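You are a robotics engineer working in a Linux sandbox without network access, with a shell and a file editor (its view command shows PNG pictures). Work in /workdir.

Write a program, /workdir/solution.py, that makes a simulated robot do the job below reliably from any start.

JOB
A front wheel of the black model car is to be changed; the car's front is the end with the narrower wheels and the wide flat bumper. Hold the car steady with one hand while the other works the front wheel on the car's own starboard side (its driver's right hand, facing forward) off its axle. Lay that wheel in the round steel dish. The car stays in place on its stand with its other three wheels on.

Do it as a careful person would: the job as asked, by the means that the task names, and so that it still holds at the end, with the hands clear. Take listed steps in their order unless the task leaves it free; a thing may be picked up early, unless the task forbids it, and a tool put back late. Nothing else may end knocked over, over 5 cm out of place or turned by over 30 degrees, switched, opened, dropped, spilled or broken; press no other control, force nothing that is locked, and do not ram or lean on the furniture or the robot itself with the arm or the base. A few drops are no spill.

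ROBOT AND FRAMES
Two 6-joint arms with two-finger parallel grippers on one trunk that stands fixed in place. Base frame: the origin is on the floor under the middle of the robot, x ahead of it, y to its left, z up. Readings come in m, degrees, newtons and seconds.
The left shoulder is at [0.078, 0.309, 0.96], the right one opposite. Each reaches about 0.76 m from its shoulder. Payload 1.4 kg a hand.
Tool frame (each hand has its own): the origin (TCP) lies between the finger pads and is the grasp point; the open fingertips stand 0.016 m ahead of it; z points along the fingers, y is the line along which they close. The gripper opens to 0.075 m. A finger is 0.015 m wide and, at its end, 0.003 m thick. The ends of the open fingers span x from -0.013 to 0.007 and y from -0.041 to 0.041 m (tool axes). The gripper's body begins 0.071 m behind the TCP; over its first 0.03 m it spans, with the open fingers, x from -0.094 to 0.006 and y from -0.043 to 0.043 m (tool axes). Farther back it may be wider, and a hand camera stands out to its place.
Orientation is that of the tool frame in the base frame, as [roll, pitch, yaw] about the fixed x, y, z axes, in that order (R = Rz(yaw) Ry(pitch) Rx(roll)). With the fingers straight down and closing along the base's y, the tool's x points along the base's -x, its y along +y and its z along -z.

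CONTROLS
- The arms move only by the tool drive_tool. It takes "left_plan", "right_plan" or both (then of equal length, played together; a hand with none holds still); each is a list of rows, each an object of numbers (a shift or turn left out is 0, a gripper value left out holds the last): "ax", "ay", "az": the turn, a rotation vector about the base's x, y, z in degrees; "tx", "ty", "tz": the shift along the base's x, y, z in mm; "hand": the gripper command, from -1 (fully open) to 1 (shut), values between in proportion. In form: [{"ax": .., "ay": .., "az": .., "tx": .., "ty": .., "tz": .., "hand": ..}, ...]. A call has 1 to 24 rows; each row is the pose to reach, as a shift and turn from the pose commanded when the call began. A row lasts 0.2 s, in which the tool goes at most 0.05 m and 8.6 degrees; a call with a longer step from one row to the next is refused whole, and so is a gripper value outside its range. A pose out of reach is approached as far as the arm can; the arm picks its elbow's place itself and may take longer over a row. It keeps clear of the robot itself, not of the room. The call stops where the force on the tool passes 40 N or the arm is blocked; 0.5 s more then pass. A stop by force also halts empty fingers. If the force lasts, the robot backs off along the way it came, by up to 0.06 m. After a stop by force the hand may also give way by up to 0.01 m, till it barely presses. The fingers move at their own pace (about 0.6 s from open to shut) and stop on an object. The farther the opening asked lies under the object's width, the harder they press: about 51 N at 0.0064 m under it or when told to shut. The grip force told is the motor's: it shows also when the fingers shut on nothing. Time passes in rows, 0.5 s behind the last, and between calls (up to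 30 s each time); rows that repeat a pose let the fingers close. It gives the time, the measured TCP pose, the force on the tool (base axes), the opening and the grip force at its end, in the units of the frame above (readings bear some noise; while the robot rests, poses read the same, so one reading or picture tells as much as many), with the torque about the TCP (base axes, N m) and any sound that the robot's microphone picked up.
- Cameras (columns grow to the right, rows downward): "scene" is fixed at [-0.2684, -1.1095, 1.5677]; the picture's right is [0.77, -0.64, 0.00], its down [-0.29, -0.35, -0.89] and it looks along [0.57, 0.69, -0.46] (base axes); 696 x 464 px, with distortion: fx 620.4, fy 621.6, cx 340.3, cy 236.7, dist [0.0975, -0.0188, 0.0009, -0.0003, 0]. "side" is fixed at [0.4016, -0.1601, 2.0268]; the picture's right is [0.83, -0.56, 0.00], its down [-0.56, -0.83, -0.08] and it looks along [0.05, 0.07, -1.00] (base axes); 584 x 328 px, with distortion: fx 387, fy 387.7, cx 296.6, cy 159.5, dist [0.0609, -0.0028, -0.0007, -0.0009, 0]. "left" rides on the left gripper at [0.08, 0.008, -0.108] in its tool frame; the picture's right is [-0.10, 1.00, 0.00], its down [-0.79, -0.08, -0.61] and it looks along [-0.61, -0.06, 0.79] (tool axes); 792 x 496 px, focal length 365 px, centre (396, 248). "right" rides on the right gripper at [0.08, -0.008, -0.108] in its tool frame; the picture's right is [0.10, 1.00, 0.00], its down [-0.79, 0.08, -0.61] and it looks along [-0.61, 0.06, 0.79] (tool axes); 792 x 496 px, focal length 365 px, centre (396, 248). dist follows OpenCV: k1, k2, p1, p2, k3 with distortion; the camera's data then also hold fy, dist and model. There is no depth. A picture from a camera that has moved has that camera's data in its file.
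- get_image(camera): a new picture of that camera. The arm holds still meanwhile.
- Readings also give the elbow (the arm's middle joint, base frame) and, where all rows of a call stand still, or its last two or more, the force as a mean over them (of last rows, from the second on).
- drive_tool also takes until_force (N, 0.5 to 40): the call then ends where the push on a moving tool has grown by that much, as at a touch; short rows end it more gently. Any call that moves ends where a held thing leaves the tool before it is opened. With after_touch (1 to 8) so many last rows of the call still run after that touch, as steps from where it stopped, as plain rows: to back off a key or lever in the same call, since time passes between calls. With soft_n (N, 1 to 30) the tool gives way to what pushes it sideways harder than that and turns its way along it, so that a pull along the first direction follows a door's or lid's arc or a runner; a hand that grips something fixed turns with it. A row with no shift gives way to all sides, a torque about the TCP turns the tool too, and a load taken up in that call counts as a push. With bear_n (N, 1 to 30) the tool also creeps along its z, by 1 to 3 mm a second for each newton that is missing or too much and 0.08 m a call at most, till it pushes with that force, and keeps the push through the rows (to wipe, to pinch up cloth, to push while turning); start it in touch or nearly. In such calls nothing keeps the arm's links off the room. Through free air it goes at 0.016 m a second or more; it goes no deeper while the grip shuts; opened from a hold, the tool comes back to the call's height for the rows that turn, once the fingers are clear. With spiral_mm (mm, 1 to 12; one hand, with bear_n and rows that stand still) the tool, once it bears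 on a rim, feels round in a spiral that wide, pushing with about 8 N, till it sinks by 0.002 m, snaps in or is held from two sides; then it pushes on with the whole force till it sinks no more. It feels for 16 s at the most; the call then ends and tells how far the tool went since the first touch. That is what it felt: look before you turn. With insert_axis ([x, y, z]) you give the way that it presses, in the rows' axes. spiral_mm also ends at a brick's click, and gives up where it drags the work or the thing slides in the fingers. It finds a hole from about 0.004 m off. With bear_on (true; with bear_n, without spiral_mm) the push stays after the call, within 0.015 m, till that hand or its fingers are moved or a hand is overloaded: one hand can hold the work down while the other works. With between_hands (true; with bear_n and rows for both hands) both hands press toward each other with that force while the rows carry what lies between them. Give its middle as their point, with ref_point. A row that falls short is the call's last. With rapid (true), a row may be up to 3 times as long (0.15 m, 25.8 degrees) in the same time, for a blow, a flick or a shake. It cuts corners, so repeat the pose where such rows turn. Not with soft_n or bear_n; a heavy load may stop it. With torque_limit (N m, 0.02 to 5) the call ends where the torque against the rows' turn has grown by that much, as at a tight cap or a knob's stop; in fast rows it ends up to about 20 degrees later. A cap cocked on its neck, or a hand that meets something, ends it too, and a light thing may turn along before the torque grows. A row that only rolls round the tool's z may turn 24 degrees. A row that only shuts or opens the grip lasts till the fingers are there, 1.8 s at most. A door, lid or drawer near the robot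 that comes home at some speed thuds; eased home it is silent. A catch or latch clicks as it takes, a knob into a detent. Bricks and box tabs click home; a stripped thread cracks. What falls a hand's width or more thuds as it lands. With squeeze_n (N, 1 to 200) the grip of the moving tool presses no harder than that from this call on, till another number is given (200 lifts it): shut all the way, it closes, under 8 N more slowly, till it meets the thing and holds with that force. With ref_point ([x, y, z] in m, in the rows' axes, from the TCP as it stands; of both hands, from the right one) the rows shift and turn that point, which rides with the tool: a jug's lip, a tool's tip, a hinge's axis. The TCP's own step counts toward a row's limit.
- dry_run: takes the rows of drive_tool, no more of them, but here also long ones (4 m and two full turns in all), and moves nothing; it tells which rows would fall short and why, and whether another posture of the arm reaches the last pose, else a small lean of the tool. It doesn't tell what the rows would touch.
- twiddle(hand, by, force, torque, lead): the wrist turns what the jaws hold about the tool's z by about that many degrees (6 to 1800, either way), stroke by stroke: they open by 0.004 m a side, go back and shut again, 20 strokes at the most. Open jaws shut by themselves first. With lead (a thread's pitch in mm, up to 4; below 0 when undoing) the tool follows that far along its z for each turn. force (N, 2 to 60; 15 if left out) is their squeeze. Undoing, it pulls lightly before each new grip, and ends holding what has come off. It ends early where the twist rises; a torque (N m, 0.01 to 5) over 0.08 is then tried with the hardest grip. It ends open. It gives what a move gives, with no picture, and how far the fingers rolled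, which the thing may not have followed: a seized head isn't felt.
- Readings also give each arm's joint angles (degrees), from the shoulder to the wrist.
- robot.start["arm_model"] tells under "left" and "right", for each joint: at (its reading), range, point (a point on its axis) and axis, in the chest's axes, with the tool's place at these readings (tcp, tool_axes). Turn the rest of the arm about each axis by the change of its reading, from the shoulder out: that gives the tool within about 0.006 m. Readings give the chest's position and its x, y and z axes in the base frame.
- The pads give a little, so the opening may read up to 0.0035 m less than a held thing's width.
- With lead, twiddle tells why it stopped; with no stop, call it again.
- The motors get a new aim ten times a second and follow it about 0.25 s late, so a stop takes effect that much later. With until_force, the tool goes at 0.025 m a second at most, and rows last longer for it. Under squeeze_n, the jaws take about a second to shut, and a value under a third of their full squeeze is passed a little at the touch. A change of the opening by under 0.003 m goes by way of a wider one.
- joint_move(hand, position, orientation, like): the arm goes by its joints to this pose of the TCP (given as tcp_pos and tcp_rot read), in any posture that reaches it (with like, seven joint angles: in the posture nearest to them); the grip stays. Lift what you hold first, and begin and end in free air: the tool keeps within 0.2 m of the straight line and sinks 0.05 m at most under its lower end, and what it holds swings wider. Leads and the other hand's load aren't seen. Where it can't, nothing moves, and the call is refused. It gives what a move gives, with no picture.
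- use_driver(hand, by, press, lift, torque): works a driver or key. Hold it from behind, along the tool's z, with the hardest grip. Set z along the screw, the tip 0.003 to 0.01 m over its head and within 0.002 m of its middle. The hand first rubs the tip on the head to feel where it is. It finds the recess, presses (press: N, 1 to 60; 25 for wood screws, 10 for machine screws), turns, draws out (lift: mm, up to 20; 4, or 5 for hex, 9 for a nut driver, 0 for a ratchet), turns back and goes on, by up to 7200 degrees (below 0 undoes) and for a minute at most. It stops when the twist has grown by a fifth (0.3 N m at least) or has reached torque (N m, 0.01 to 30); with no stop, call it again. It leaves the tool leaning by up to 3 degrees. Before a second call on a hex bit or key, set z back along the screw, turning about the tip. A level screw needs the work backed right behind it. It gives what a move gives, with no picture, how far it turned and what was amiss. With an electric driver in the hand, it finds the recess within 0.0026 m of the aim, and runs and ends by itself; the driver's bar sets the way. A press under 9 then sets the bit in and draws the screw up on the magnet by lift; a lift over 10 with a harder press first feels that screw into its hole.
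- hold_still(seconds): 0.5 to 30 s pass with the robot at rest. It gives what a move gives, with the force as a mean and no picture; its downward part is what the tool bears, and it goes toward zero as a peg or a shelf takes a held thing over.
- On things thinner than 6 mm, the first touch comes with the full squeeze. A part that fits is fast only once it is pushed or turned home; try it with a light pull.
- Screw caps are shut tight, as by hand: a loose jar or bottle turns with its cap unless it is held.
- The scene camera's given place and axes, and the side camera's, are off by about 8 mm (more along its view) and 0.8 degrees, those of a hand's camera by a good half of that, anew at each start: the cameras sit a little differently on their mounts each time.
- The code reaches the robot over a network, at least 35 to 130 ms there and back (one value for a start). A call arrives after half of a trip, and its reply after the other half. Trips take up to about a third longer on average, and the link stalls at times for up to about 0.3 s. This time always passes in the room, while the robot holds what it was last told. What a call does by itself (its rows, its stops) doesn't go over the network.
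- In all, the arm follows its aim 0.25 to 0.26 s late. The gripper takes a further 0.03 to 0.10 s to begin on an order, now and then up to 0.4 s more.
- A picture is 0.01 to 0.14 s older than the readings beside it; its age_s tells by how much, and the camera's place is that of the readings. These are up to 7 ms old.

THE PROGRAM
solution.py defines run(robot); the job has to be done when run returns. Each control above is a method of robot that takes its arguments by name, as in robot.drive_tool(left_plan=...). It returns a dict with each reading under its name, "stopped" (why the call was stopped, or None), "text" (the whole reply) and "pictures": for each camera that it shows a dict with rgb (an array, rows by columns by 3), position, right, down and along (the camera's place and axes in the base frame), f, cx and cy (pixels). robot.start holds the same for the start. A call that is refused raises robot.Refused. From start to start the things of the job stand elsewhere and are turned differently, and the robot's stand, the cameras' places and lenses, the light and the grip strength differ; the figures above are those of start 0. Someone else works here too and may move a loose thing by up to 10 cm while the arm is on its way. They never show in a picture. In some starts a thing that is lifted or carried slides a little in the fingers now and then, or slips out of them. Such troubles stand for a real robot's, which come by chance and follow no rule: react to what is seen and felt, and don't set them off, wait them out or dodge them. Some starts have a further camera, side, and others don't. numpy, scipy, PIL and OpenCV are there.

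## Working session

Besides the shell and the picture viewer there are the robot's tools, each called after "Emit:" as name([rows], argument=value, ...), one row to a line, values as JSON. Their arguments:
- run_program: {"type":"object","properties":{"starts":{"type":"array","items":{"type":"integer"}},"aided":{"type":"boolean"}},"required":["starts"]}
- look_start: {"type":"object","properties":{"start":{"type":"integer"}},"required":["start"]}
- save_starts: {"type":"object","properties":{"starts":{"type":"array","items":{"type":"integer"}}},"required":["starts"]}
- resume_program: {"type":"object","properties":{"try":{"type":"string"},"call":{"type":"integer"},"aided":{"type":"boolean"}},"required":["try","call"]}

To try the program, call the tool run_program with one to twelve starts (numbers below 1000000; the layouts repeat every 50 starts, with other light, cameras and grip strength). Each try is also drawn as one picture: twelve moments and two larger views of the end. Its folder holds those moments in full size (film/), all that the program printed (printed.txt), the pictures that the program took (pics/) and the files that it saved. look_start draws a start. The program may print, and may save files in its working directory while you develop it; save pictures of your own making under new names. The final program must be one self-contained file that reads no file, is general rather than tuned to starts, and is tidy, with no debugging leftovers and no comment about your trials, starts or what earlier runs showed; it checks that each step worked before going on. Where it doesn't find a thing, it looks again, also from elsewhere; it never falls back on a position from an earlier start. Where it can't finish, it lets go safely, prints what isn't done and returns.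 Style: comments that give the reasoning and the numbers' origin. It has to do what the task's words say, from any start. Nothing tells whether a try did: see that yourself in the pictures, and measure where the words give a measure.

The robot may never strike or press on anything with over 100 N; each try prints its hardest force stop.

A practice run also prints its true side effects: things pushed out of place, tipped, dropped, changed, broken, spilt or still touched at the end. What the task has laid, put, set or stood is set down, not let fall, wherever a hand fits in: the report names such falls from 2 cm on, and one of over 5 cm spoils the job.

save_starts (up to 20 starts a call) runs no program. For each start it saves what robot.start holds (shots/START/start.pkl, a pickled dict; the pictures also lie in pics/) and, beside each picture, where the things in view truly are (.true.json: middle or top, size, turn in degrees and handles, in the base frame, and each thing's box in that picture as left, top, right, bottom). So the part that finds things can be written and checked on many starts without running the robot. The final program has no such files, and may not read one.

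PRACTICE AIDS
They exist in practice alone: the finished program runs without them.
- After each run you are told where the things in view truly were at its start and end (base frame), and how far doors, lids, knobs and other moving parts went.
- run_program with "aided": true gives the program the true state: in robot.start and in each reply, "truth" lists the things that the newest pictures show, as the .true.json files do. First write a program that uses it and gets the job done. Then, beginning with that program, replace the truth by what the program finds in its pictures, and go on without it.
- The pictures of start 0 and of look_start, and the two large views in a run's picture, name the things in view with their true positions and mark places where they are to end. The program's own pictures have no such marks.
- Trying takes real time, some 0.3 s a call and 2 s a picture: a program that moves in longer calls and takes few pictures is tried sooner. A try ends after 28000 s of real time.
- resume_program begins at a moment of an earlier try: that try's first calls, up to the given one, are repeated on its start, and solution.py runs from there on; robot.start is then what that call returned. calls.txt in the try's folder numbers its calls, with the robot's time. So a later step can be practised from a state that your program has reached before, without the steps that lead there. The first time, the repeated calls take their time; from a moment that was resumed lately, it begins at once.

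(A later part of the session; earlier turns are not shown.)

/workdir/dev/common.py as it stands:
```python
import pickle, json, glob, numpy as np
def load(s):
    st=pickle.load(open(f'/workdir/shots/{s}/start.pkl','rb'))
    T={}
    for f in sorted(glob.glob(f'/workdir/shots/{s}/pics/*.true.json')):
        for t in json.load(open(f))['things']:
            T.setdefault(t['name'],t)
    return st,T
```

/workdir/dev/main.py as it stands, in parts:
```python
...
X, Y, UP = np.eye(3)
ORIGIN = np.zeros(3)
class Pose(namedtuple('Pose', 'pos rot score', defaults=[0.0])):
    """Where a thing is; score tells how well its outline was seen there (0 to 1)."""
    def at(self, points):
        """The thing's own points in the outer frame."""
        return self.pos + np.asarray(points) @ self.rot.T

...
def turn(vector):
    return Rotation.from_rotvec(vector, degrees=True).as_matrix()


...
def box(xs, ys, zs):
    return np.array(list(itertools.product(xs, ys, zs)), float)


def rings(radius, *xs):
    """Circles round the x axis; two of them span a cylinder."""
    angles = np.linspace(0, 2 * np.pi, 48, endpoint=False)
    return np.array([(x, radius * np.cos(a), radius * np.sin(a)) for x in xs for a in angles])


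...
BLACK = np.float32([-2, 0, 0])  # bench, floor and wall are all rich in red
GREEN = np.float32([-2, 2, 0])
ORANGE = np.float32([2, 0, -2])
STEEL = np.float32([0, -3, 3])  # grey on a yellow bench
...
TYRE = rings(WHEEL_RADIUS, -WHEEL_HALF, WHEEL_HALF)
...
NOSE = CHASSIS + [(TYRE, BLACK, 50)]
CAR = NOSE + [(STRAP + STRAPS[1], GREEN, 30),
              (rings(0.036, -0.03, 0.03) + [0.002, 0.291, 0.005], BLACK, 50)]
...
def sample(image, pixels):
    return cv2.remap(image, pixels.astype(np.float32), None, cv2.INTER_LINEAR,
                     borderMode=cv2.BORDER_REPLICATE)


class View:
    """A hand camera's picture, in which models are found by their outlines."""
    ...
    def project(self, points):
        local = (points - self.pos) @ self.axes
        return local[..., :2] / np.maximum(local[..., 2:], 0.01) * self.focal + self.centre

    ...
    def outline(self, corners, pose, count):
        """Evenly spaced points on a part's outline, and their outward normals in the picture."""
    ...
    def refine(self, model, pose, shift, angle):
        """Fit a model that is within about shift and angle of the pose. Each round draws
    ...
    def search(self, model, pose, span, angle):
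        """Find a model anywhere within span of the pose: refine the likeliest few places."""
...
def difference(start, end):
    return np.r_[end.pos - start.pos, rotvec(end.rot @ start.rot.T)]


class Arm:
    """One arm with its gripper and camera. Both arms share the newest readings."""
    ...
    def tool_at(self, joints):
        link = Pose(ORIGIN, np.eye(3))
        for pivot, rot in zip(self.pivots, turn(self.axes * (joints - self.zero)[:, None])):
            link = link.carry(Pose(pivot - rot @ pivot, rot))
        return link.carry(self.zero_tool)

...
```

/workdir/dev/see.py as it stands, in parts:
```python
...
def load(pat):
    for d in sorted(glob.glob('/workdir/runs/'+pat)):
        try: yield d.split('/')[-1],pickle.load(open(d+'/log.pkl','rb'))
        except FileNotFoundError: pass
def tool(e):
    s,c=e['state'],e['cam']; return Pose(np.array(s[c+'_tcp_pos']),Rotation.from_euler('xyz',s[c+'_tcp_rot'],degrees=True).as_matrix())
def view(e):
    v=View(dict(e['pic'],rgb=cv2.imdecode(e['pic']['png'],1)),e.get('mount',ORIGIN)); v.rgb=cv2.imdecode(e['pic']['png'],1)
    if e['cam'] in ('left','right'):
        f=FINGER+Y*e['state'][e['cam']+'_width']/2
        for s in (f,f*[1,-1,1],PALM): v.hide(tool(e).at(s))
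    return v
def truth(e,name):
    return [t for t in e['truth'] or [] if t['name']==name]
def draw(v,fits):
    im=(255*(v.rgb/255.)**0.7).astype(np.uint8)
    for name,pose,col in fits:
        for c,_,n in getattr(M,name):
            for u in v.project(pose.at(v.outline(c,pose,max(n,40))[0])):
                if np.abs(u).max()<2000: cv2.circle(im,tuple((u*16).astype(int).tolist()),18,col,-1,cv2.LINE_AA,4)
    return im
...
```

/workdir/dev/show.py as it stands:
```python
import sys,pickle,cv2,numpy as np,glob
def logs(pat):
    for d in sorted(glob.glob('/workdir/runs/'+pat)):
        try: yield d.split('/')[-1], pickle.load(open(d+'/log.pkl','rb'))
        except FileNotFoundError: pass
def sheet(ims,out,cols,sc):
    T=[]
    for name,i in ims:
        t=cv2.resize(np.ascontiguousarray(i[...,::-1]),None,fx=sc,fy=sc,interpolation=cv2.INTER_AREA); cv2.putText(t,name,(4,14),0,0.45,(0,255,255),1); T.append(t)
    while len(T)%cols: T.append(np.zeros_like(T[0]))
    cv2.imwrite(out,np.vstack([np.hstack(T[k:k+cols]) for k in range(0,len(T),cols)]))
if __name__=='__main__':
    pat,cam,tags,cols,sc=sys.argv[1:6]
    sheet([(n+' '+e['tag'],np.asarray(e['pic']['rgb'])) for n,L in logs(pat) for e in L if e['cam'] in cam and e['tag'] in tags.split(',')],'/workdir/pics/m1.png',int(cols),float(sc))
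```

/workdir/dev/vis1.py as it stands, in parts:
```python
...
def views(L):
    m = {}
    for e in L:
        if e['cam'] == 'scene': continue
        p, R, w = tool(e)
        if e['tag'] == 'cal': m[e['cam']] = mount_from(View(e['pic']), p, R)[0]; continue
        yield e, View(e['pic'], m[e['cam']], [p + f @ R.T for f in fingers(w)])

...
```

View /workdir/pics/m1.png

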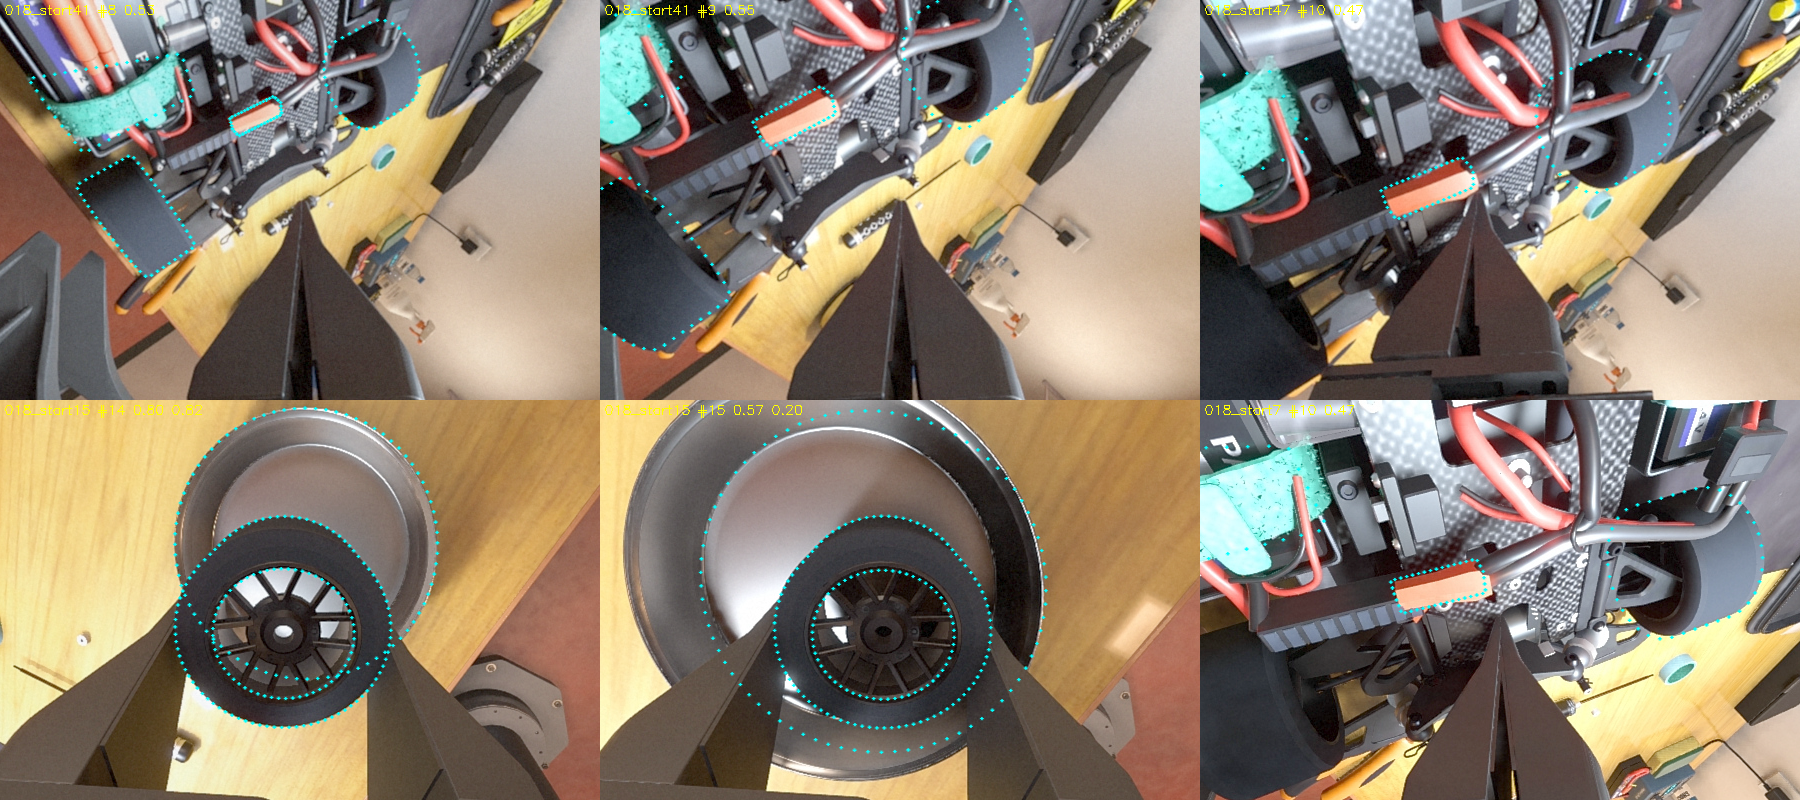

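```bash
cd /workdir && cat > dev/t_err.py <<'E'
from see import *
np.set_printoptions(precision=0,suppress=True,linewidth=200)
for n,L in load(sys.argv[1]):
    print(n)
    for i,e in enumerate(L):
        out=[]
        for f in e['fits'][-2:]:
            nm={'WHEEL':'front wheel','DISH':'steel parts dish'}.get(f[0])
            T=truth(e,nm)
            if T:
                c=min((np.array(t['centre']) for t in T),key=lambda c:np.linalg.norm(c-f[2][0]))+(UP*0.021 if f[0]=='DISH' else 0)
                out+=[f[0],(f[2][0]-c)*1000,'z%.3f'%c[2],'%.2f'%f[2][2]]
        if out: print(' ',i,e['tag'][-22:],np.array(e['state'][e['cam']+'_joint angles']),*out)
E
python dev/t_err.py '018*'; grep -h "lay_in\|back_out" runs/018_start47/notes.txt runs/018_start7/notes.txt | grep -v '#' | grep ' r '| sed 's/lay_in_dish\///' | cut -c1-170
```

```text
018_start15
  3 find_dish [-22.  -3.   0.  78.  80.  83. -16.] DISH [-19.  -2. -11.] z0.892 0.88
  6 e_wheel_off/face_wheel [ 47.  33.   0. 131. -57. 128.  31.] WHEEL [12. -1. -3.] z0.896 0.72
  7 e_wheel_off/face_wheel [ 44.  29.   0. 126. -48. 125.  30.] WHEEL [13. -3. -2.] z0.896 0.71
  11 e_wheel_off/grip_wheel [ 42.  32.   0. 122. -48. 122.  29.] WHEEL [11. -2. -3.] z0.896 0.64
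  12 e_wheel_off/grip_wheel [ 40.  34.   0. 119. -48. 122.  29.] WHEEL [11. -2. -3.] z0.896 0.65
  13 e_wheel_off/grip_wheel [ 39.  35.   0. 116. -46. 120.  28.] WHEEL [11. -1. -4.] z0.896 0.60
  14 w_dish/look_past_wheel [   0.   63.    0.   18.   88.  103. -110.] WHEEL [ -9.   1. -25.] z0.972 0.80 DISH [-20.  -4. -25.] z0.892 0.82
  15 n_dish/look_past_wheel [  -1.   61.    0.   37.   73.  102. -112.] WHEEL [ 1.  2. -3.] z0.887 0.57 DISH [-12.   1. -31.] z0.892 0.20
  18 find_dish [-22.  -1.   0.  73.  83.  84. -16.] DISH [-19.  -2. -10.] z0.892 0.88
018_start41
  3 find_dish [-22.  -4.   0.  79.  80.  83. -16.] DISH [-7. 11. -4.] z0.892 0.87
  6 e_wheel_off/face_wheel [ 34.  22.   0. 150. -68. 113.  26.] WHEEL [10.  2. -2.] z0.896 0.77
  7 e_wheel_off/face_wheel [ 30.  20.   0. 142. -58. 108.  25.] WHEEL [ 9. -1. -1.] z0.896 0.75
  12 find_dish [-22.  -4.   0.  78.  81.  82. -15.] DISH [-7.  9. -5.] z0.892 0.87
018_start47
  3 find_dish [-22.  -4.   0.  78.  80.  83. -15.] DISH [ -8. -22.  -5.] z0.892 0.82
  6 e_wheel_off/face_wheel [ 40.  28.   0. 139. -62. 121.  29.] WHEEL [ 4. -3.  7.] z0.896 0.69
  7 e_wheel_off/face_wheel [ 39.  22.   0. 136. -51. 120.  28.] WHEEL [ 7. -3.  9.] z0.896 0.73
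  11 e_wheel_off/grip_wheel [ 36.  25.   0. 131. -51. 118.  28.] WHEEL [ 4. -1.  8.] z0.896 0.71
  12 e_wheel_off/grip_wheel [ 35.  26.   0. 129. -51. 116.  27.] WHEEL [ 4. -1.  8.] z0.896 0.65
  13 e_wheel_off/grip_wheel [ 34.  28.   0. 126. -49. 116.  27.] WHEEL [4. 1. 8.] z0.896 0.65
  14 e_wheel_off/grip_wheel [ 34.  28.   0. 126. -49. 116.  27.] WHEEL [4. 0. 8.] z0.896 0.66
  15 e_wheel_off/grip_wheel [ 34.  28.   0. 126. -49. 115.  27.] WHEEL [3. 1. 8.] z0.896 0.68
  16 w_dish/look_past_wheel [ -11.   60.    0.   27.   61.  102. -111.] WHEEL [-1.  3. -1.] z0.967 0.71 DISH [-1. -2.  5.] z0.892 0.76
  17 n_dish/look_past_wheel [ -10.   60.    0.   38.   53.  104. -112.] WHEEL [-0.  5. -1.] z0.915 0.71 DISH [-0.  3.  3.] z0.892 0.76
  18  [  -9.   54.    0.   50.   47.  105. -112.] WHEEL [-4. -6. -9.] z0.881 0.30
  20 find_dish [-22.  -2.   0.  74.  83.  84. -15.] DISH [-28. -18.   9.] z0.892 0.80
018_start7
  3 find_dish [-22.  -3.   0.  78.  80.  83. -16.] DISH [  9. -19.  29.] z0.892 0.85
  6 e_wheel_off/face_wheel [ 57.   2.   0. 153. -45. 137.  35.] WHEEL [-9. 11. 29.] z0.896 0.80
  7 e_wheel_off/face_wheel [ 56.   5.   0. 151. -46. 136.  35.] WHEEL [-10.   9.  28.] z0.896 0.68
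  11 e_wheel_off/grip_wheel [ 52.   7.   0. 148. -48. 132.  32.] WHEEL [-10.   8.  27.] z0.896 0.59
  12 e_wheel_off/grip_wheel [ 50.   9.   0. 147. -49. 129.  32.] WHEEL [-7.  9. 29.] z0.896 0.68
  13 e_wheel_off/grip_wheel [ 47.  11.   0. 144. -48. 128.  31.] WHEEL [-8.  8. 29.] z0.896 0.58
  14 w_dish/look_past_wheel [  -4.   43.    0.   46.   80.  101. -111.] WHEEL [-1. -0.  6.] z0.980 0.83 DISH [ 6. -6.  8.] z0.892 0.85
  15 w_dish/look_past_wheel [ -1.  46.   0.  50.  80. 107. -96.] WHEEL [-1.  3.  2.] z0.941 0.82 DISH [ 4. -1.  5.] z0.892 0.72
  16 n_dish/look_past_wheel [  0.  50.   0.  54.  79. 107. -89.] WHEEL [ 0.  3. -0.] z0.901 0.56 DISH [1. 1. 3.] z0.892 0.80
  17  [  0.  49.   0.  52.  78. 108. -89.] WHEEL [2. 1. 2.] z0.881 0.57
  19 find_dish [-23.  -3.   0.  76.  83.  82. -18.] DISH [  9. -20.  29.] z0.892 0.84
71.2 r back_out/travel d[5, 1, 62] -> [0.4728, -0.0548, 0.9554] F[-1.3, -1.4, -3.5] w0.0686 q[38, 12, 0, 133, -41, 120, 28] 
76.6 r follow_dish/bring_over/travel d[183, -445, 12] -> [0.6587, -0.4942, 0.9813] F[-11.7, 2.6, -2.1] w0.0686 q[-11, 60, 0, 27, 61, 102, -111] 
79.4 r bring_over/travel d[6, 13, -52] -> [0.6627, -0.4835, 0.9298] F[-10.1, 1.7, -1.6] w0.0686 q[-10, 60, 0, 38, 53, 104, -112] 
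80.8 r bring_over/travel d[3, 7, -12] -> [0.6662, -0.4778, 0.9207] F[0.8, -1.2, 2.9] w0.0686 q[-9, 60, 0, 39, 51, 104, -112] 
81.6 r set_down/nudge d[0, 0, -6] -> [0.6656, -0.4774, 0.9106] F[4.5, -0.6, 1.5] w0.0686 q[-9, 60, 0, 41, 49, 104, -112] 
82.4 r set_down/nudge d[0, 0, -6] -> [0.6686, -0.4775, 0.9096] F[2.8, -0.9, 1.6] w0.0686 q[-9, 60, 0, 42, 48, 104, -112] 
83.2 r set_down/nudge d[0, 0, -6] -> [0.6711, -0.4784, 0.9099] F[9.9, -2.6, 3.7] w0.0686 q[-9, 60, 0, 43, 46, 105, -112] 
84.0 r set_down/nudge d[0, 0, -6] -> [0.672, -0.4791, 0.9098] F[5.4, -0.5, 3.7] w0.0686 q[-9, 60, 0, 44, 45, 105, -112] 
84.7 r set_down/nudge d[0, 0, -6] -> [0.6734, -0.4794, 0.9098] F[8.0, -1.4, 5.9] w0.0686 q[-9, 60, 0, 44, 44, 105, -112] 
86.2 r set_down/grip d[0, 0, 0] -> [0.6751, -0.4793, 0.9111] F[5.2, -0.8, 5.4] w0.0748 q[-9, 60, 0, 44, 43, 105, -113] 
88.0 r set_down/travel d[-22, 4, 49] -> [0.6477, -0.4741, 0.9277] F[10.8, -1.9, 0.7] w0.0751 q[-9, 54, 0, 50, 47, 105, -112] 
92.2 r back_out/travel d[-24, -1, 82] -> [0.6237, -0.4722, 1.0061] F[-0.6, 0.9, -2.0] w0.0751 q[-9, 44, 0, 51, 54, 105, -112] 
59.3 r back_out/travel d[2, 1, 54] -> [0.3635, -0.0475, 0.9725] F[2.0, 0.4, -5.1] w0.0688 q[54, -7, 0, 146, -30, 134, 33] 
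65.0 r follow_dish/bring_over/travel d[177, -363, 13] -> [0.5569, -0.4072, 0.9985] F[-11.2, 1.1, -5.6] w0.0688 q[-4, 43, 0, 46, 80, 101, -111] 
66.8 r follow_dish/bring_over/travel d[-17, 11, -43] -> [0.5381, -0.3978, 0.9568] F[-10.6, -1.4, -2.9] w0.0688 q[-1, 46, 0, 50, 80, 107, -96] 
69.0 r bring_over/travel d[-1, 7, -42] -> [0.5229, -0.3901, 0.9127] F[1.6, 0.7, 1.7] w0.0688 q[0, 50, 0, 54, 79, 107, -89] 
70.5 r bring_over/travel d[11, 1, -10] -> [0.5348, -0.3896, 0.9029] F[-0.2, -0.3, 1.6] w0.0688 q[0, 50, 0, 55, 75, 107, -89] 
71.3 r set_down/nudge d[0, 0, -6] -> [0.5365, -0.3898, 0.8971] F[0.8, -0.9, 2.0] w0.0688 q[0, 51, 0, 55, 74, 107, -89] 
72.1 r set_down/nudge d[0, 0, -6] -> [0.5365, -0.3905, 0.8967] F[7.0, 0.9, 3.8] w0.0688 q[0, 51, 0, 56, 73, 108, -89] 
72.9 r set_down/nudge d[0, 0, -6] -> [0.5363, -0.3912, 0.8956] F[8.5, 2.6, 6.7] w0.0688 q[1, 50, 0, 57, 72, 109, -88] 
73.7 r set_down/nudge d[0, 0, -6] -> [0.5364, -0.3913, 0.8951] F[7.2, 2.2, 8.8] w0.0688 q[1, 50, 0, 57, 72, 109, -88] 
74.5 r set_down/nudge d[0, 0, -6] -> [0.5362, -0.3912, 0.8945] F[2.1, 1.4, 8.0] w0.0688 q[1, 50, 0, 58, 71, 109, -88] 
75.9 r set_down/grip d[0, 0, 0] -> [0.5371, -0.3906, 0.8884] F[2.7, 2.1, 5.8] w0.0749 q[1, 51, 0, 58, 71, 109, -88] 
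77.9 r set_down/travel d[-2, 1, 61] -> [0.5313, -0.3889, 0.9235] F[-3.9, 0.1, -3.0] w0.0749 q[0, 49, 0, 52, 78, 108, -89] 
82.1 r back_out/travel d[-26, -1, 76] -> [0.5133, -0.3884, 1.0004] F[7.1, 0.2, 0.9] w0.0749 q[1, 38, 0, 54, 82, 109, -89] 
```

```bash
cd /workdir && cat > dev/t_fk.py <<'E'
from see import *
import common, show
np.set_printoptions(precision=1,suppress=True,linewidth=200)
class F: pass
def arm(s,side):
    f=F(); f.start=common.load(s%50)[0]; return Arm(f,side,dict(f.start))
if __name__=='__main__':
  for n,L in list(load('018_start15'))+list(show.logs('012_start13'))+list(show.logs('016_start7'))+list(show.logs('016_start15')):
    A=arm(int(n.split('start')[1]),'right'); print(n)
    for e in L:
        if e['cam']=='right' and 0.06<e['state']['right_width']<0.072:
            A.readings.update(e['state']); d=difference(A.tool,A.tool_at(A.joints))
            T=e['truth']['front wheel'] if isinstance(e['truth'],dict) else truth(e,'front wheel')[0]
            print(' ',e['tag'][-12:],A.joints,d[:3]*1000,d[3:],'tcp-wheel',(A.tool.pos-T['centre'])*1000,T['tilt'],'toolz',A.tool.rot[:,2]*57,e['pic']['age_s'],A.force)
E
python dev/t_fk.py
```

```text
018_start15
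  k_past_wheel [   0.2   63.2   17.6   87.9  102.6 -110.1] [-0.3 -0.2 -0.1] [ 0.   0.  -0.1] tcp-wheel [-10.2   3.5 -14.5] 13 toolz [ 11.  -12.4 -54.5] 0.041 [ 2.7  0.7 -0.5]
  k_past_wheel [  -1.1   60.8   36.7   72.7  102.3 -111.8] [ 0.1 -0.7  0.3] [-0.  -0.1 -0.1] tcp-wheel [0.4 3.7 7.2] 8 toolz [  9.2 -12.3 -54.9] 0.03 [2.1 0.7 1.6]
   [  -1.1   60.8   36.7   72.7  102.3 -111.8] [ 0.1 -0.7  0.3] [-0.  -0.1 -0.1] tcp-wheel [0.4 3.7 7.2] 8 toolz [  9.2 -12.3 -54.9] 0.031 [2.1 0.7 1.6]
012_start13
  gripped [ 46.2  25.2 126.1 -45.3 126.5  30.3] [-0.   0.5  0.4] [ 0.  -0.   0.1] tcp-wheel [-10.4   4.6  19. ] 90 toolz [ 55.    8.3 -12.6] 0.108 [-2.2 -2.  -0.5]
  pulled [ 51.6  20.7 134.3 -45.8 131.4  31.8] [-0.3 -0.   0.1] [ 0.1  0.  -0. ] tcp-wheel [-11.9   6.9  19.5] 89 toolz [ 54.6   8.2 -14. ] 0.083 [ 3.   2.6 -0.3]
  dish [-11.3  62.8  22.7  60.   78.7 109.5] [0.1 0.6 0.1] [-0.  0.  0.] tcp-wheel [14.  -5.3 44.3] 20 toolz [ 33.2   4.8 -46.1] 0.11 [-10.5   1.2  -1.3]
  low [-12.3  64.8  31.6  55.4  76.5 108.3] [-0.1  0.3 -0.7] [ 0.   0.1 -0. ] tcp-wheel [ 3.5 -4.3  9.8] 19 toolz [ 28.5   7.4 -48.8] 0.106 [-3.9  1.9 -0.4]
  down [-12.3  64.6  32.5  54.2  76.1 108.3] [0.  0.  0.6] [ 0.  -0.1 -0. ] tcp-wheel [ 3.  -3.3  8.8] 19 toolz [ 28.8   7.7 -48.6] 0.101 [-0.5  0.5  3.5]
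016_start7
  gripped [ 50.4  17.4 144.8 -61.2 134.4  21.9] [-0.2  0.2 -0. ] [0.  0.  0.1] tcp-wheel [-19.    7.7  22. ] 90 toolz [56.2  5.3 -7.7] 0.043 [-1.9 -2.   1.7]
  pulled [ 57.2  11.3 151.7 -59.7 140.9  23.9] [-0.1 -0.2 -0.4] [-0.   0.1 -0. ] tcp-wheel [-20.5  10.1  21.1] 90 toolz [56.1  5.5 -8.2] 0.023 [ 2.5  1.6 -0.4]
  dish [ -2.4  47.4  42.6  79.2  97.5 -81.5] [-0.1 -0.3  0.3] [ 0.  0. -0.] tcp-wheel [ 7.7 -4.2 24.2] 7 toolz [ 10.3  -7.9 -55.5] 0.048 [-14.4   1.   -9.1]
  dish [ -2.5  48.1  45.1  80.   98.6 -82.8] [-0.  -0.1 -0. ] [-0.  0. -0.] tcp-wheel [ 1.2 -4.  12.7] 5 toolz [  6.3  -8.8 -56. ] 0.053 [ 8.3  0.7 -2.3]
  dish [ -2.4  45.4  48.8  80.8  99.  -83.2] [0.2 0.5 0.3] [-0.   0.   0.1] tcp-wheel [ 0.3 -3.2 12. ] 4 toolz [  4.5  -9.1 -56.1] 0.036 [ 9.8 -0.4 -1.1]
  low [ -2.5  48.5  47.8  80.   98.6 -82.8] [ 0.  -0.2 -0.5] [-0.  0. -0.] tcp-wheel [ 0.  -3.5 10.4] 4 toolz [  3.3  -8.6 -56.2] 0.048 [-10.8   0.5  -6.3]
  down [ -2.3  47.1  61.   74.   99.7 -82.7] [-0.1 -0.3 -0.3] [ 0.   0.1 -0.1] tcp-wheel [ 1.9 -3.6  5.7] 7 toolz [ -2.4  -9.5 -56.1] 0.029 [ 6.3  0.7 10. ]
016_start15
  gripped [ 36.4  44.6 115.  -64.4 117.8  19.6] [0.  0.3 0.6] [ 0.1 -0.1 -0. ] tcp-wheel [  3.3   0.3 -19.5] 90 toolz [56.2  8.4 -4.7] 0.028 [-1.7  5.2  3. ]
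  pulled [ 38.5  40.7 125.7 -68.8 126.4  19.9] [ 0.1 -0.4 -0.2] [ 0.   0.  -0.1] tcp-wheel [  1.8   2.8 -18.5] 88 toolz [56.6  1.9 -6.1] 0.039 [4.4 2.8 0.2]
  dish [ -1.5  57.   34.1  69.   95.6 -90. ] [-0.  -0.2 -0.1] [ 0.  0. -0.] tcp-wheel [ -1.2 -10.7  -1.1] 22 toolz [ 19.2  -6.1 -53.3] 0.031 [-13.1  -0.2  -3.2]
  low [ -1.6  62.6  32.8  67.4  96.6 -89.9] [-0.1 -0.7  0.2] [ 0.  -0.  -0.1] tcp-wheel [  1.2 -11.1   2.2] 19 toolz [ 16.5  -7.  -54.1] 0.052 [0.6 0.8 4.8]
  down [ -1.5  60.5  37.2  64.3  96.8 -89.9] [ 0.1 -0.2  0.2] [ 0.1 -0.1  0. ] tcp-wheel [  0.8 -11.2   1.8] 20 toolz [ 17.2  -7.3 -53.9] 0.051 [4.5 0.4 9.6]
```

```bash
cd /workdir && python dev/see.py 3 1 018_start47:2,18,21 018_start7:2,17,20; grep -h "spot_car\|find_car" runs/018*/notes.txt | grep '#' | awk '$0 ~ / 0\.[3-9][0-9] d/' | cut -c1-140 | awk 'NR%2==0'
```

```text
    #2 find_car CAR [0.5418 0.0015 0.8612] 0.51 d[ 0.  1. -1.] r[1.1 2.3 4.8]
    #4 take_wheel_off/find_car CAR [0.5725 0.2628 0.8838] 0.37 d[1. 0. 8.] r[ -0.9  -2.1 173.5]
    #4 take_wheel_off/find_car CAR [0.5284 0.     0.8855] 0.45 d[26. -2.  9.] r[1.  3.1 0.3]
    #5 take_wheel_off/find_car CAR [0.5415 0.0024 0.8616] 0.52 d[40. 10. -8.] r[1.1 2.3 5.2]
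    #5 take_wheel_off/find_car CAR [0.509  0.277  0.8673] 0.31 d[-3.  4.  3.] r[   2.6    8.6 -167. ]
    #17 find_car CAR [0.607  0.2527 0.8744] 0.40 d[ 1. -1. -1.] r[ -1.    6.3 170.2]
    #17 find_car CAR [ 0.5281 -0.0025  0.8823] 0.45 d[ 1. -0. -1.] r[2.1 3.4 0.6]
    #2 find_car CAR [ 0.5297 -0.0936  0.8662] 0.48 d[-0. -0. -0.] r[ 2.5 -3.9  3.7]
    #4 take_wheel_off/find_car CAR [0.5713 0.1799 0.8613] 0.33 d[ 3. -3. -1.] r[   1.1    7.1 -176.5]
    #4 take_wheel_off/find_car CAR [ 0.5415 -0.0791  0.8647] 0.48 d[16.  5.  2.] r[3.4 0.8 6.3]
    #5 take_wheel_off/find_car CAR [ 0.5332 -0.0937  0.8736] 0.46 d[-4. -4.  7.] r[ 1.3 -0.4  5.3]
    #11 find_car CAR [0.5817 0.1825 0.8733] 0.36 d[23. -3.  8.] r[  -1.4    9.4 -178.7]
    #11 find_car CAR [ 0.5438 -0.0792  0.8635] 0.49 d[14.  4. -2.] r[ 3.3 -0.7  6.6]
    #2 find_car CAR [ 0.5505 -0.0513  0.8762] 0.49 d[10.  3. -3.] r[ 2.5 -0.3  1.6]
    #4 take_wheel_off/find_car CAR [0.5689 0.2173 0.8753] 0.34 d[11. -2. -3.] r[   1.9    6.5 -177.8]
    #4 take_wheel_off/find_car CAR [ 0.5358 -0.046   0.8769] 0.49 d[16.  2. -1.] r[ 3.  -0.7  4.5]
    #5 take_wheel_off/find_car CAR [ 0.5511 -0.0489  0.8737] 0.49 d[ 9. -0.  3.] r[ 2.7 -0.7  1.9]
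    #5 take_wheel_off/find_car CAR [ 0.4695 -0.0792  0.9238] 0.40 d[36.  2. -5.] r[ -3.   -3.7 -10.2]
    #5 take_wheel_off/find_car CAR [0.5351 0.2287 0.8825] 0.30 d[-30.   8.  12.] r[   3.5    6.4 -164.9]
    #5 take_wheel_off/find_car CAR [0.9549 0.3919 0.6843] 0.32 d[12.  9. -1.] r[ -2.6   6.6 113.2]
    #19 find_car CAR [0.5692 0.2128 0.8758] 0.31 d[13. -4. -4.] r[   3.6    1.2 -175.9]
    #19 find_car CAR [ 0.5405 -0.0487  0.8812] 0.44 d[11.  3.  1.] r[2.  0.4 5.5]
    #2 find_car CAR [ 0.4394 -0.0418  0.9276] 0.41 d[34.  7. -1.] r[ 1.6 -1.   3.8]
    #2 find_car CAR [0.4173 0.2308 0.9492] 0.32 d[-41.  15.  21.] r[   0.7    6.8 -172.1]
    #2 find_car CAR [0.4121 0.2004 0.9588] 0.41 d[ 6. -5. 22.] r[   2.     5.2 -148.7]
    #4 take_wheel_off/find_car CAR [0.4832 0.2013 0.8799] 0.32 d[16. -4. -8.] r[  1.7  -4.2 177.4]
    #4 take_wheel_off/find_car CAR [ 0.4315 -0.0574  0.9026] 0.45 d[16.  2. 15.] r[-1.9  2.1  3.4]
    #5 take_wheel_off/find_car CAR [ 0.4386 -0.0423  0.9273] 0.42 d[42.  9. -8.] r[ 1.6 -1.3  4.2]
    #5 take_wheel_off/find_car CAR [0.4162 0.2326 0.9478] 0.33 d[-48.  23.  13.] r[   0.5    7.1 -171.2]
    #5 take_wheel_off/find_car CAR [0.4212 0.2244 0.9393] 0.30 d[-8. -1. 12.] r[   4.1    4.8 -157. ]
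    #18 find_car CAR [0.4856 0.2008 0.8955] 0.35 d[14. -1.  8.] r[   0.8    3.5 -178.5]
    #18 find_car CAR [ 0.4355 -0.061   0.8916] 0.42 d[22.  0.  4.] r[ 1.2 -0.5  2.5]
    #18 find_car CAR [ 0.4394 -0.0639  0.8892] 0.41 d[-52. -11.  -8.] r[4.7 1.6 7. ]
```

View /workdir/pics/m1.png

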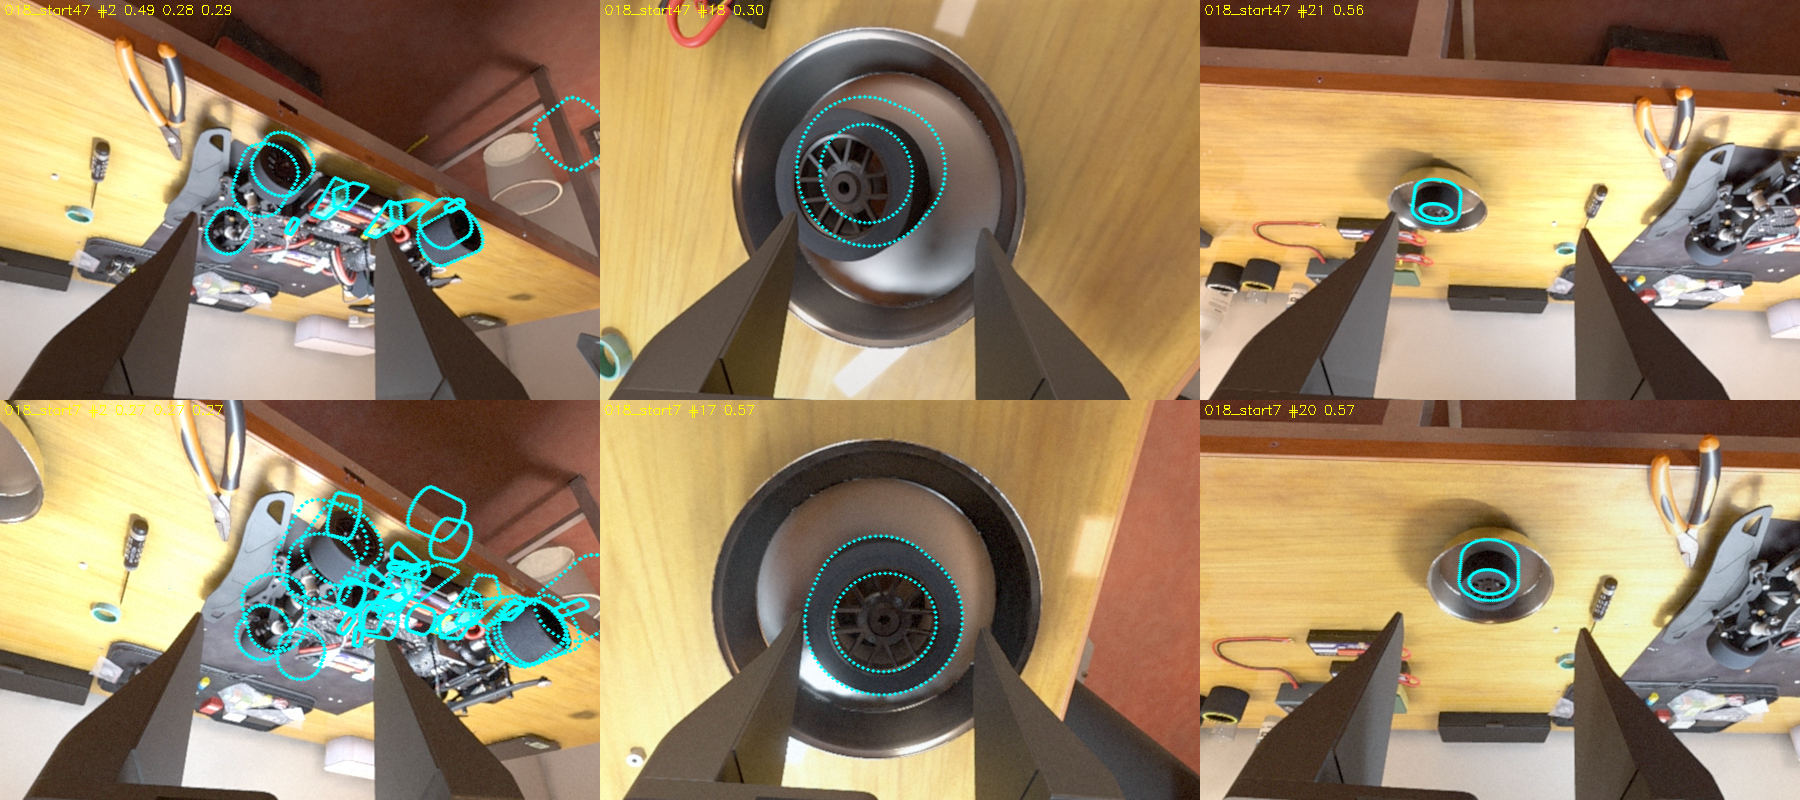

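```bash
cd /workdir && cat > dev/t_tune.py <<'E'
from see import *
import show, vis1
from scipy.optimize import minimize
np.set_printoptions(precision=1,suppress=True,linewidth=200)
D=[]; RC=turn(UP*3.6)
for n,L in list(show.logs('016*'))+list(show.logs('012*')):
    for e,v0 in vis1.views(L):
        if e['cam']=='left' and e['tag'] in ('survey','hover1','hover2'):
            v=View(e['pic'],ORIGIN); v.pos=v0.pos; v.clear=v0.clear; v.rgb=v0.rgb
            w=np.array(e['truth']['model car']['centre'])+[-.106,-.116,-.04]; m=CAR if e['tag']=='survey' else NOSE
            D.append([v,v.search(m,Pose(w,RC),0.03,3),e['tag']=='survey'])
for n,L in load('018*'):
    e=L[2]; v=view(e); D.append([v,Pose(*max((f[2] for f in e['fits'] if f[2][1][0,0]>0.99),key=lambda p:p[2])),True])
def bumper(p):
    z,y0,y1,h1,y2,h2,y3=p/1000
    return np.array([(0.1015+s*h,y,z) for s in (-1,1) for h,y in ((0.02,y0),(h1,y1),(h2,y2),(h2,y3))])
def strap(p):
    x0,x1,y,h,z,x2,z2=p/1000
    return np.vstack([box((x0,x1),(y-h,y+h),(z,)),box((x2,),(y-h,y+h),(z2,))])
def sleeve(p):
    x0,y0,z0,x1,y1,z1,a,b=p/1000
    return np.vstack([box((x0,),(y0-a,y0+a),(z0-b,z0+b)),box((x1,),(y1-a,y1+a),(z1-b,z1+b))])
def wheel(p):
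    x,y,z,r,h=p/1000; return rings(r,-h,h)+[x,y,z]
P=[[bumper,STEEL,50,[-12,-100,-90,70,-70,115,-50],1],[strap,GREEN,30,[0,55,85.5,10.5,16,-2,-5],1],[sleeve,ORANGE,30,[66,56,28,91,59,33,4,3],1],[wheel,BLACK,25,[203,0,0,34.5,17.5],1],[strap,GREEN,30,[0,55,179,10.5,16,-2,-5],0],[wheel,BLACK,50,[2,291,5,36,30],0]]
def sc(c,tint,near,imgs,gap):
    out=[]
    for (v,pose,sv),img in zip(D,imgs):
        if not(sv or near): continue
        pts,nn=v.outline(c,pose,60); u=v.project(pose.at(pts))[None]
        out.append((np.tanh(sample(img,u-gap*nn)-sample(img,u+gap*nn))*sample(v.clear,u)).mean())
    return np.mean(out)
for it in range(2):
    for part in P:
        f,tint,n,p,near=part; p=np.array(p,float)
        for gap in ((6,2.5) if it==0 else (2.5,)):
            imgs=[cv2.GaussianBlur(d[0].log@tint,(0,0),gap/2.5) for d in D]; s0=sc(f(p),tint,near,imgs,gap)
            r=minimize(lambda x:-sc(f(x),tint,near,imgs,gap),p,method='Nelder-Mead',options=dict(initial_simplex=p+np.vstack([np.zeros(len(p)),np.eye(len(p))*gap]),maxfev=350)); p=r.x
        part[3]=p; print(it,f.__name__,p,round(s0,2),round(-r.fun,2))
    for d in D:
        m=[(TYRE,BLACK,50)]+[(f(p),t,n) for f,t,n,p,near in P if near or d[2]]
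        d[1]=d[0].refine(m,d[1],0.005,2)
M.T=[(TYRE,BLACK,50)]+[(f(p),t,n) for f,t,n,p,near in P]
sheet([('',draw(D[i][0],[('T',D[i][1],(0,255,255))])[:400,100:700]) for i in (3,4,5,7,-2,-4)],'/workdir/pics/m1.png',3,1)
E
time python dev/t_tune.py
```

```text
0 bumper [-15.3 -81.1 -83.4  65.5 -93.5 118.3 -53.6] 0.18 0.2
0 strap [-0.5 54.1 85.1  8.  18.1 -2.8 10.2] 0.38 0.39
0 sleeve [66.  56.1 27.6 91.4 57.1 30.8  3.1  5. ] 0.46 0.52
0 wheel [174.2   8.8  17.7  25.6   2.3] 0.41 0.47
0 strap [ 12.   33.6 178.7   8.9  27.3  -9.4 -11.7] 0.63 0.65
0 wheel [ 10.  291.2   4.3  35.9  38.3] 0.43 0.52
1 bumper [-15.5 -81.  -80.8  66.  -93.9 118.1 -54.4] 0.22 0.23
1 strap [ 5.  54.1 85.2  7.5 19.4 -3.4  7.2] 0.41 0.44
1 sleeve [64.6 56.  26.7 90.8 57.2 31.1  2.7  5.4] 0.53 0.55
1 wheel [175.4   8.   17.1  25.7   2.3] 0.54 0.55
1 strap [ 12.4  34.8 178.1   9.2  26.3 -10.6 -11. ] 0.69 0.7
1 wheel [  8.9 290.5   5.5  36.1  37.6] 0.54 0.54
real	1m7.509s
user	1m6.573s
sys	0m2.476s
```

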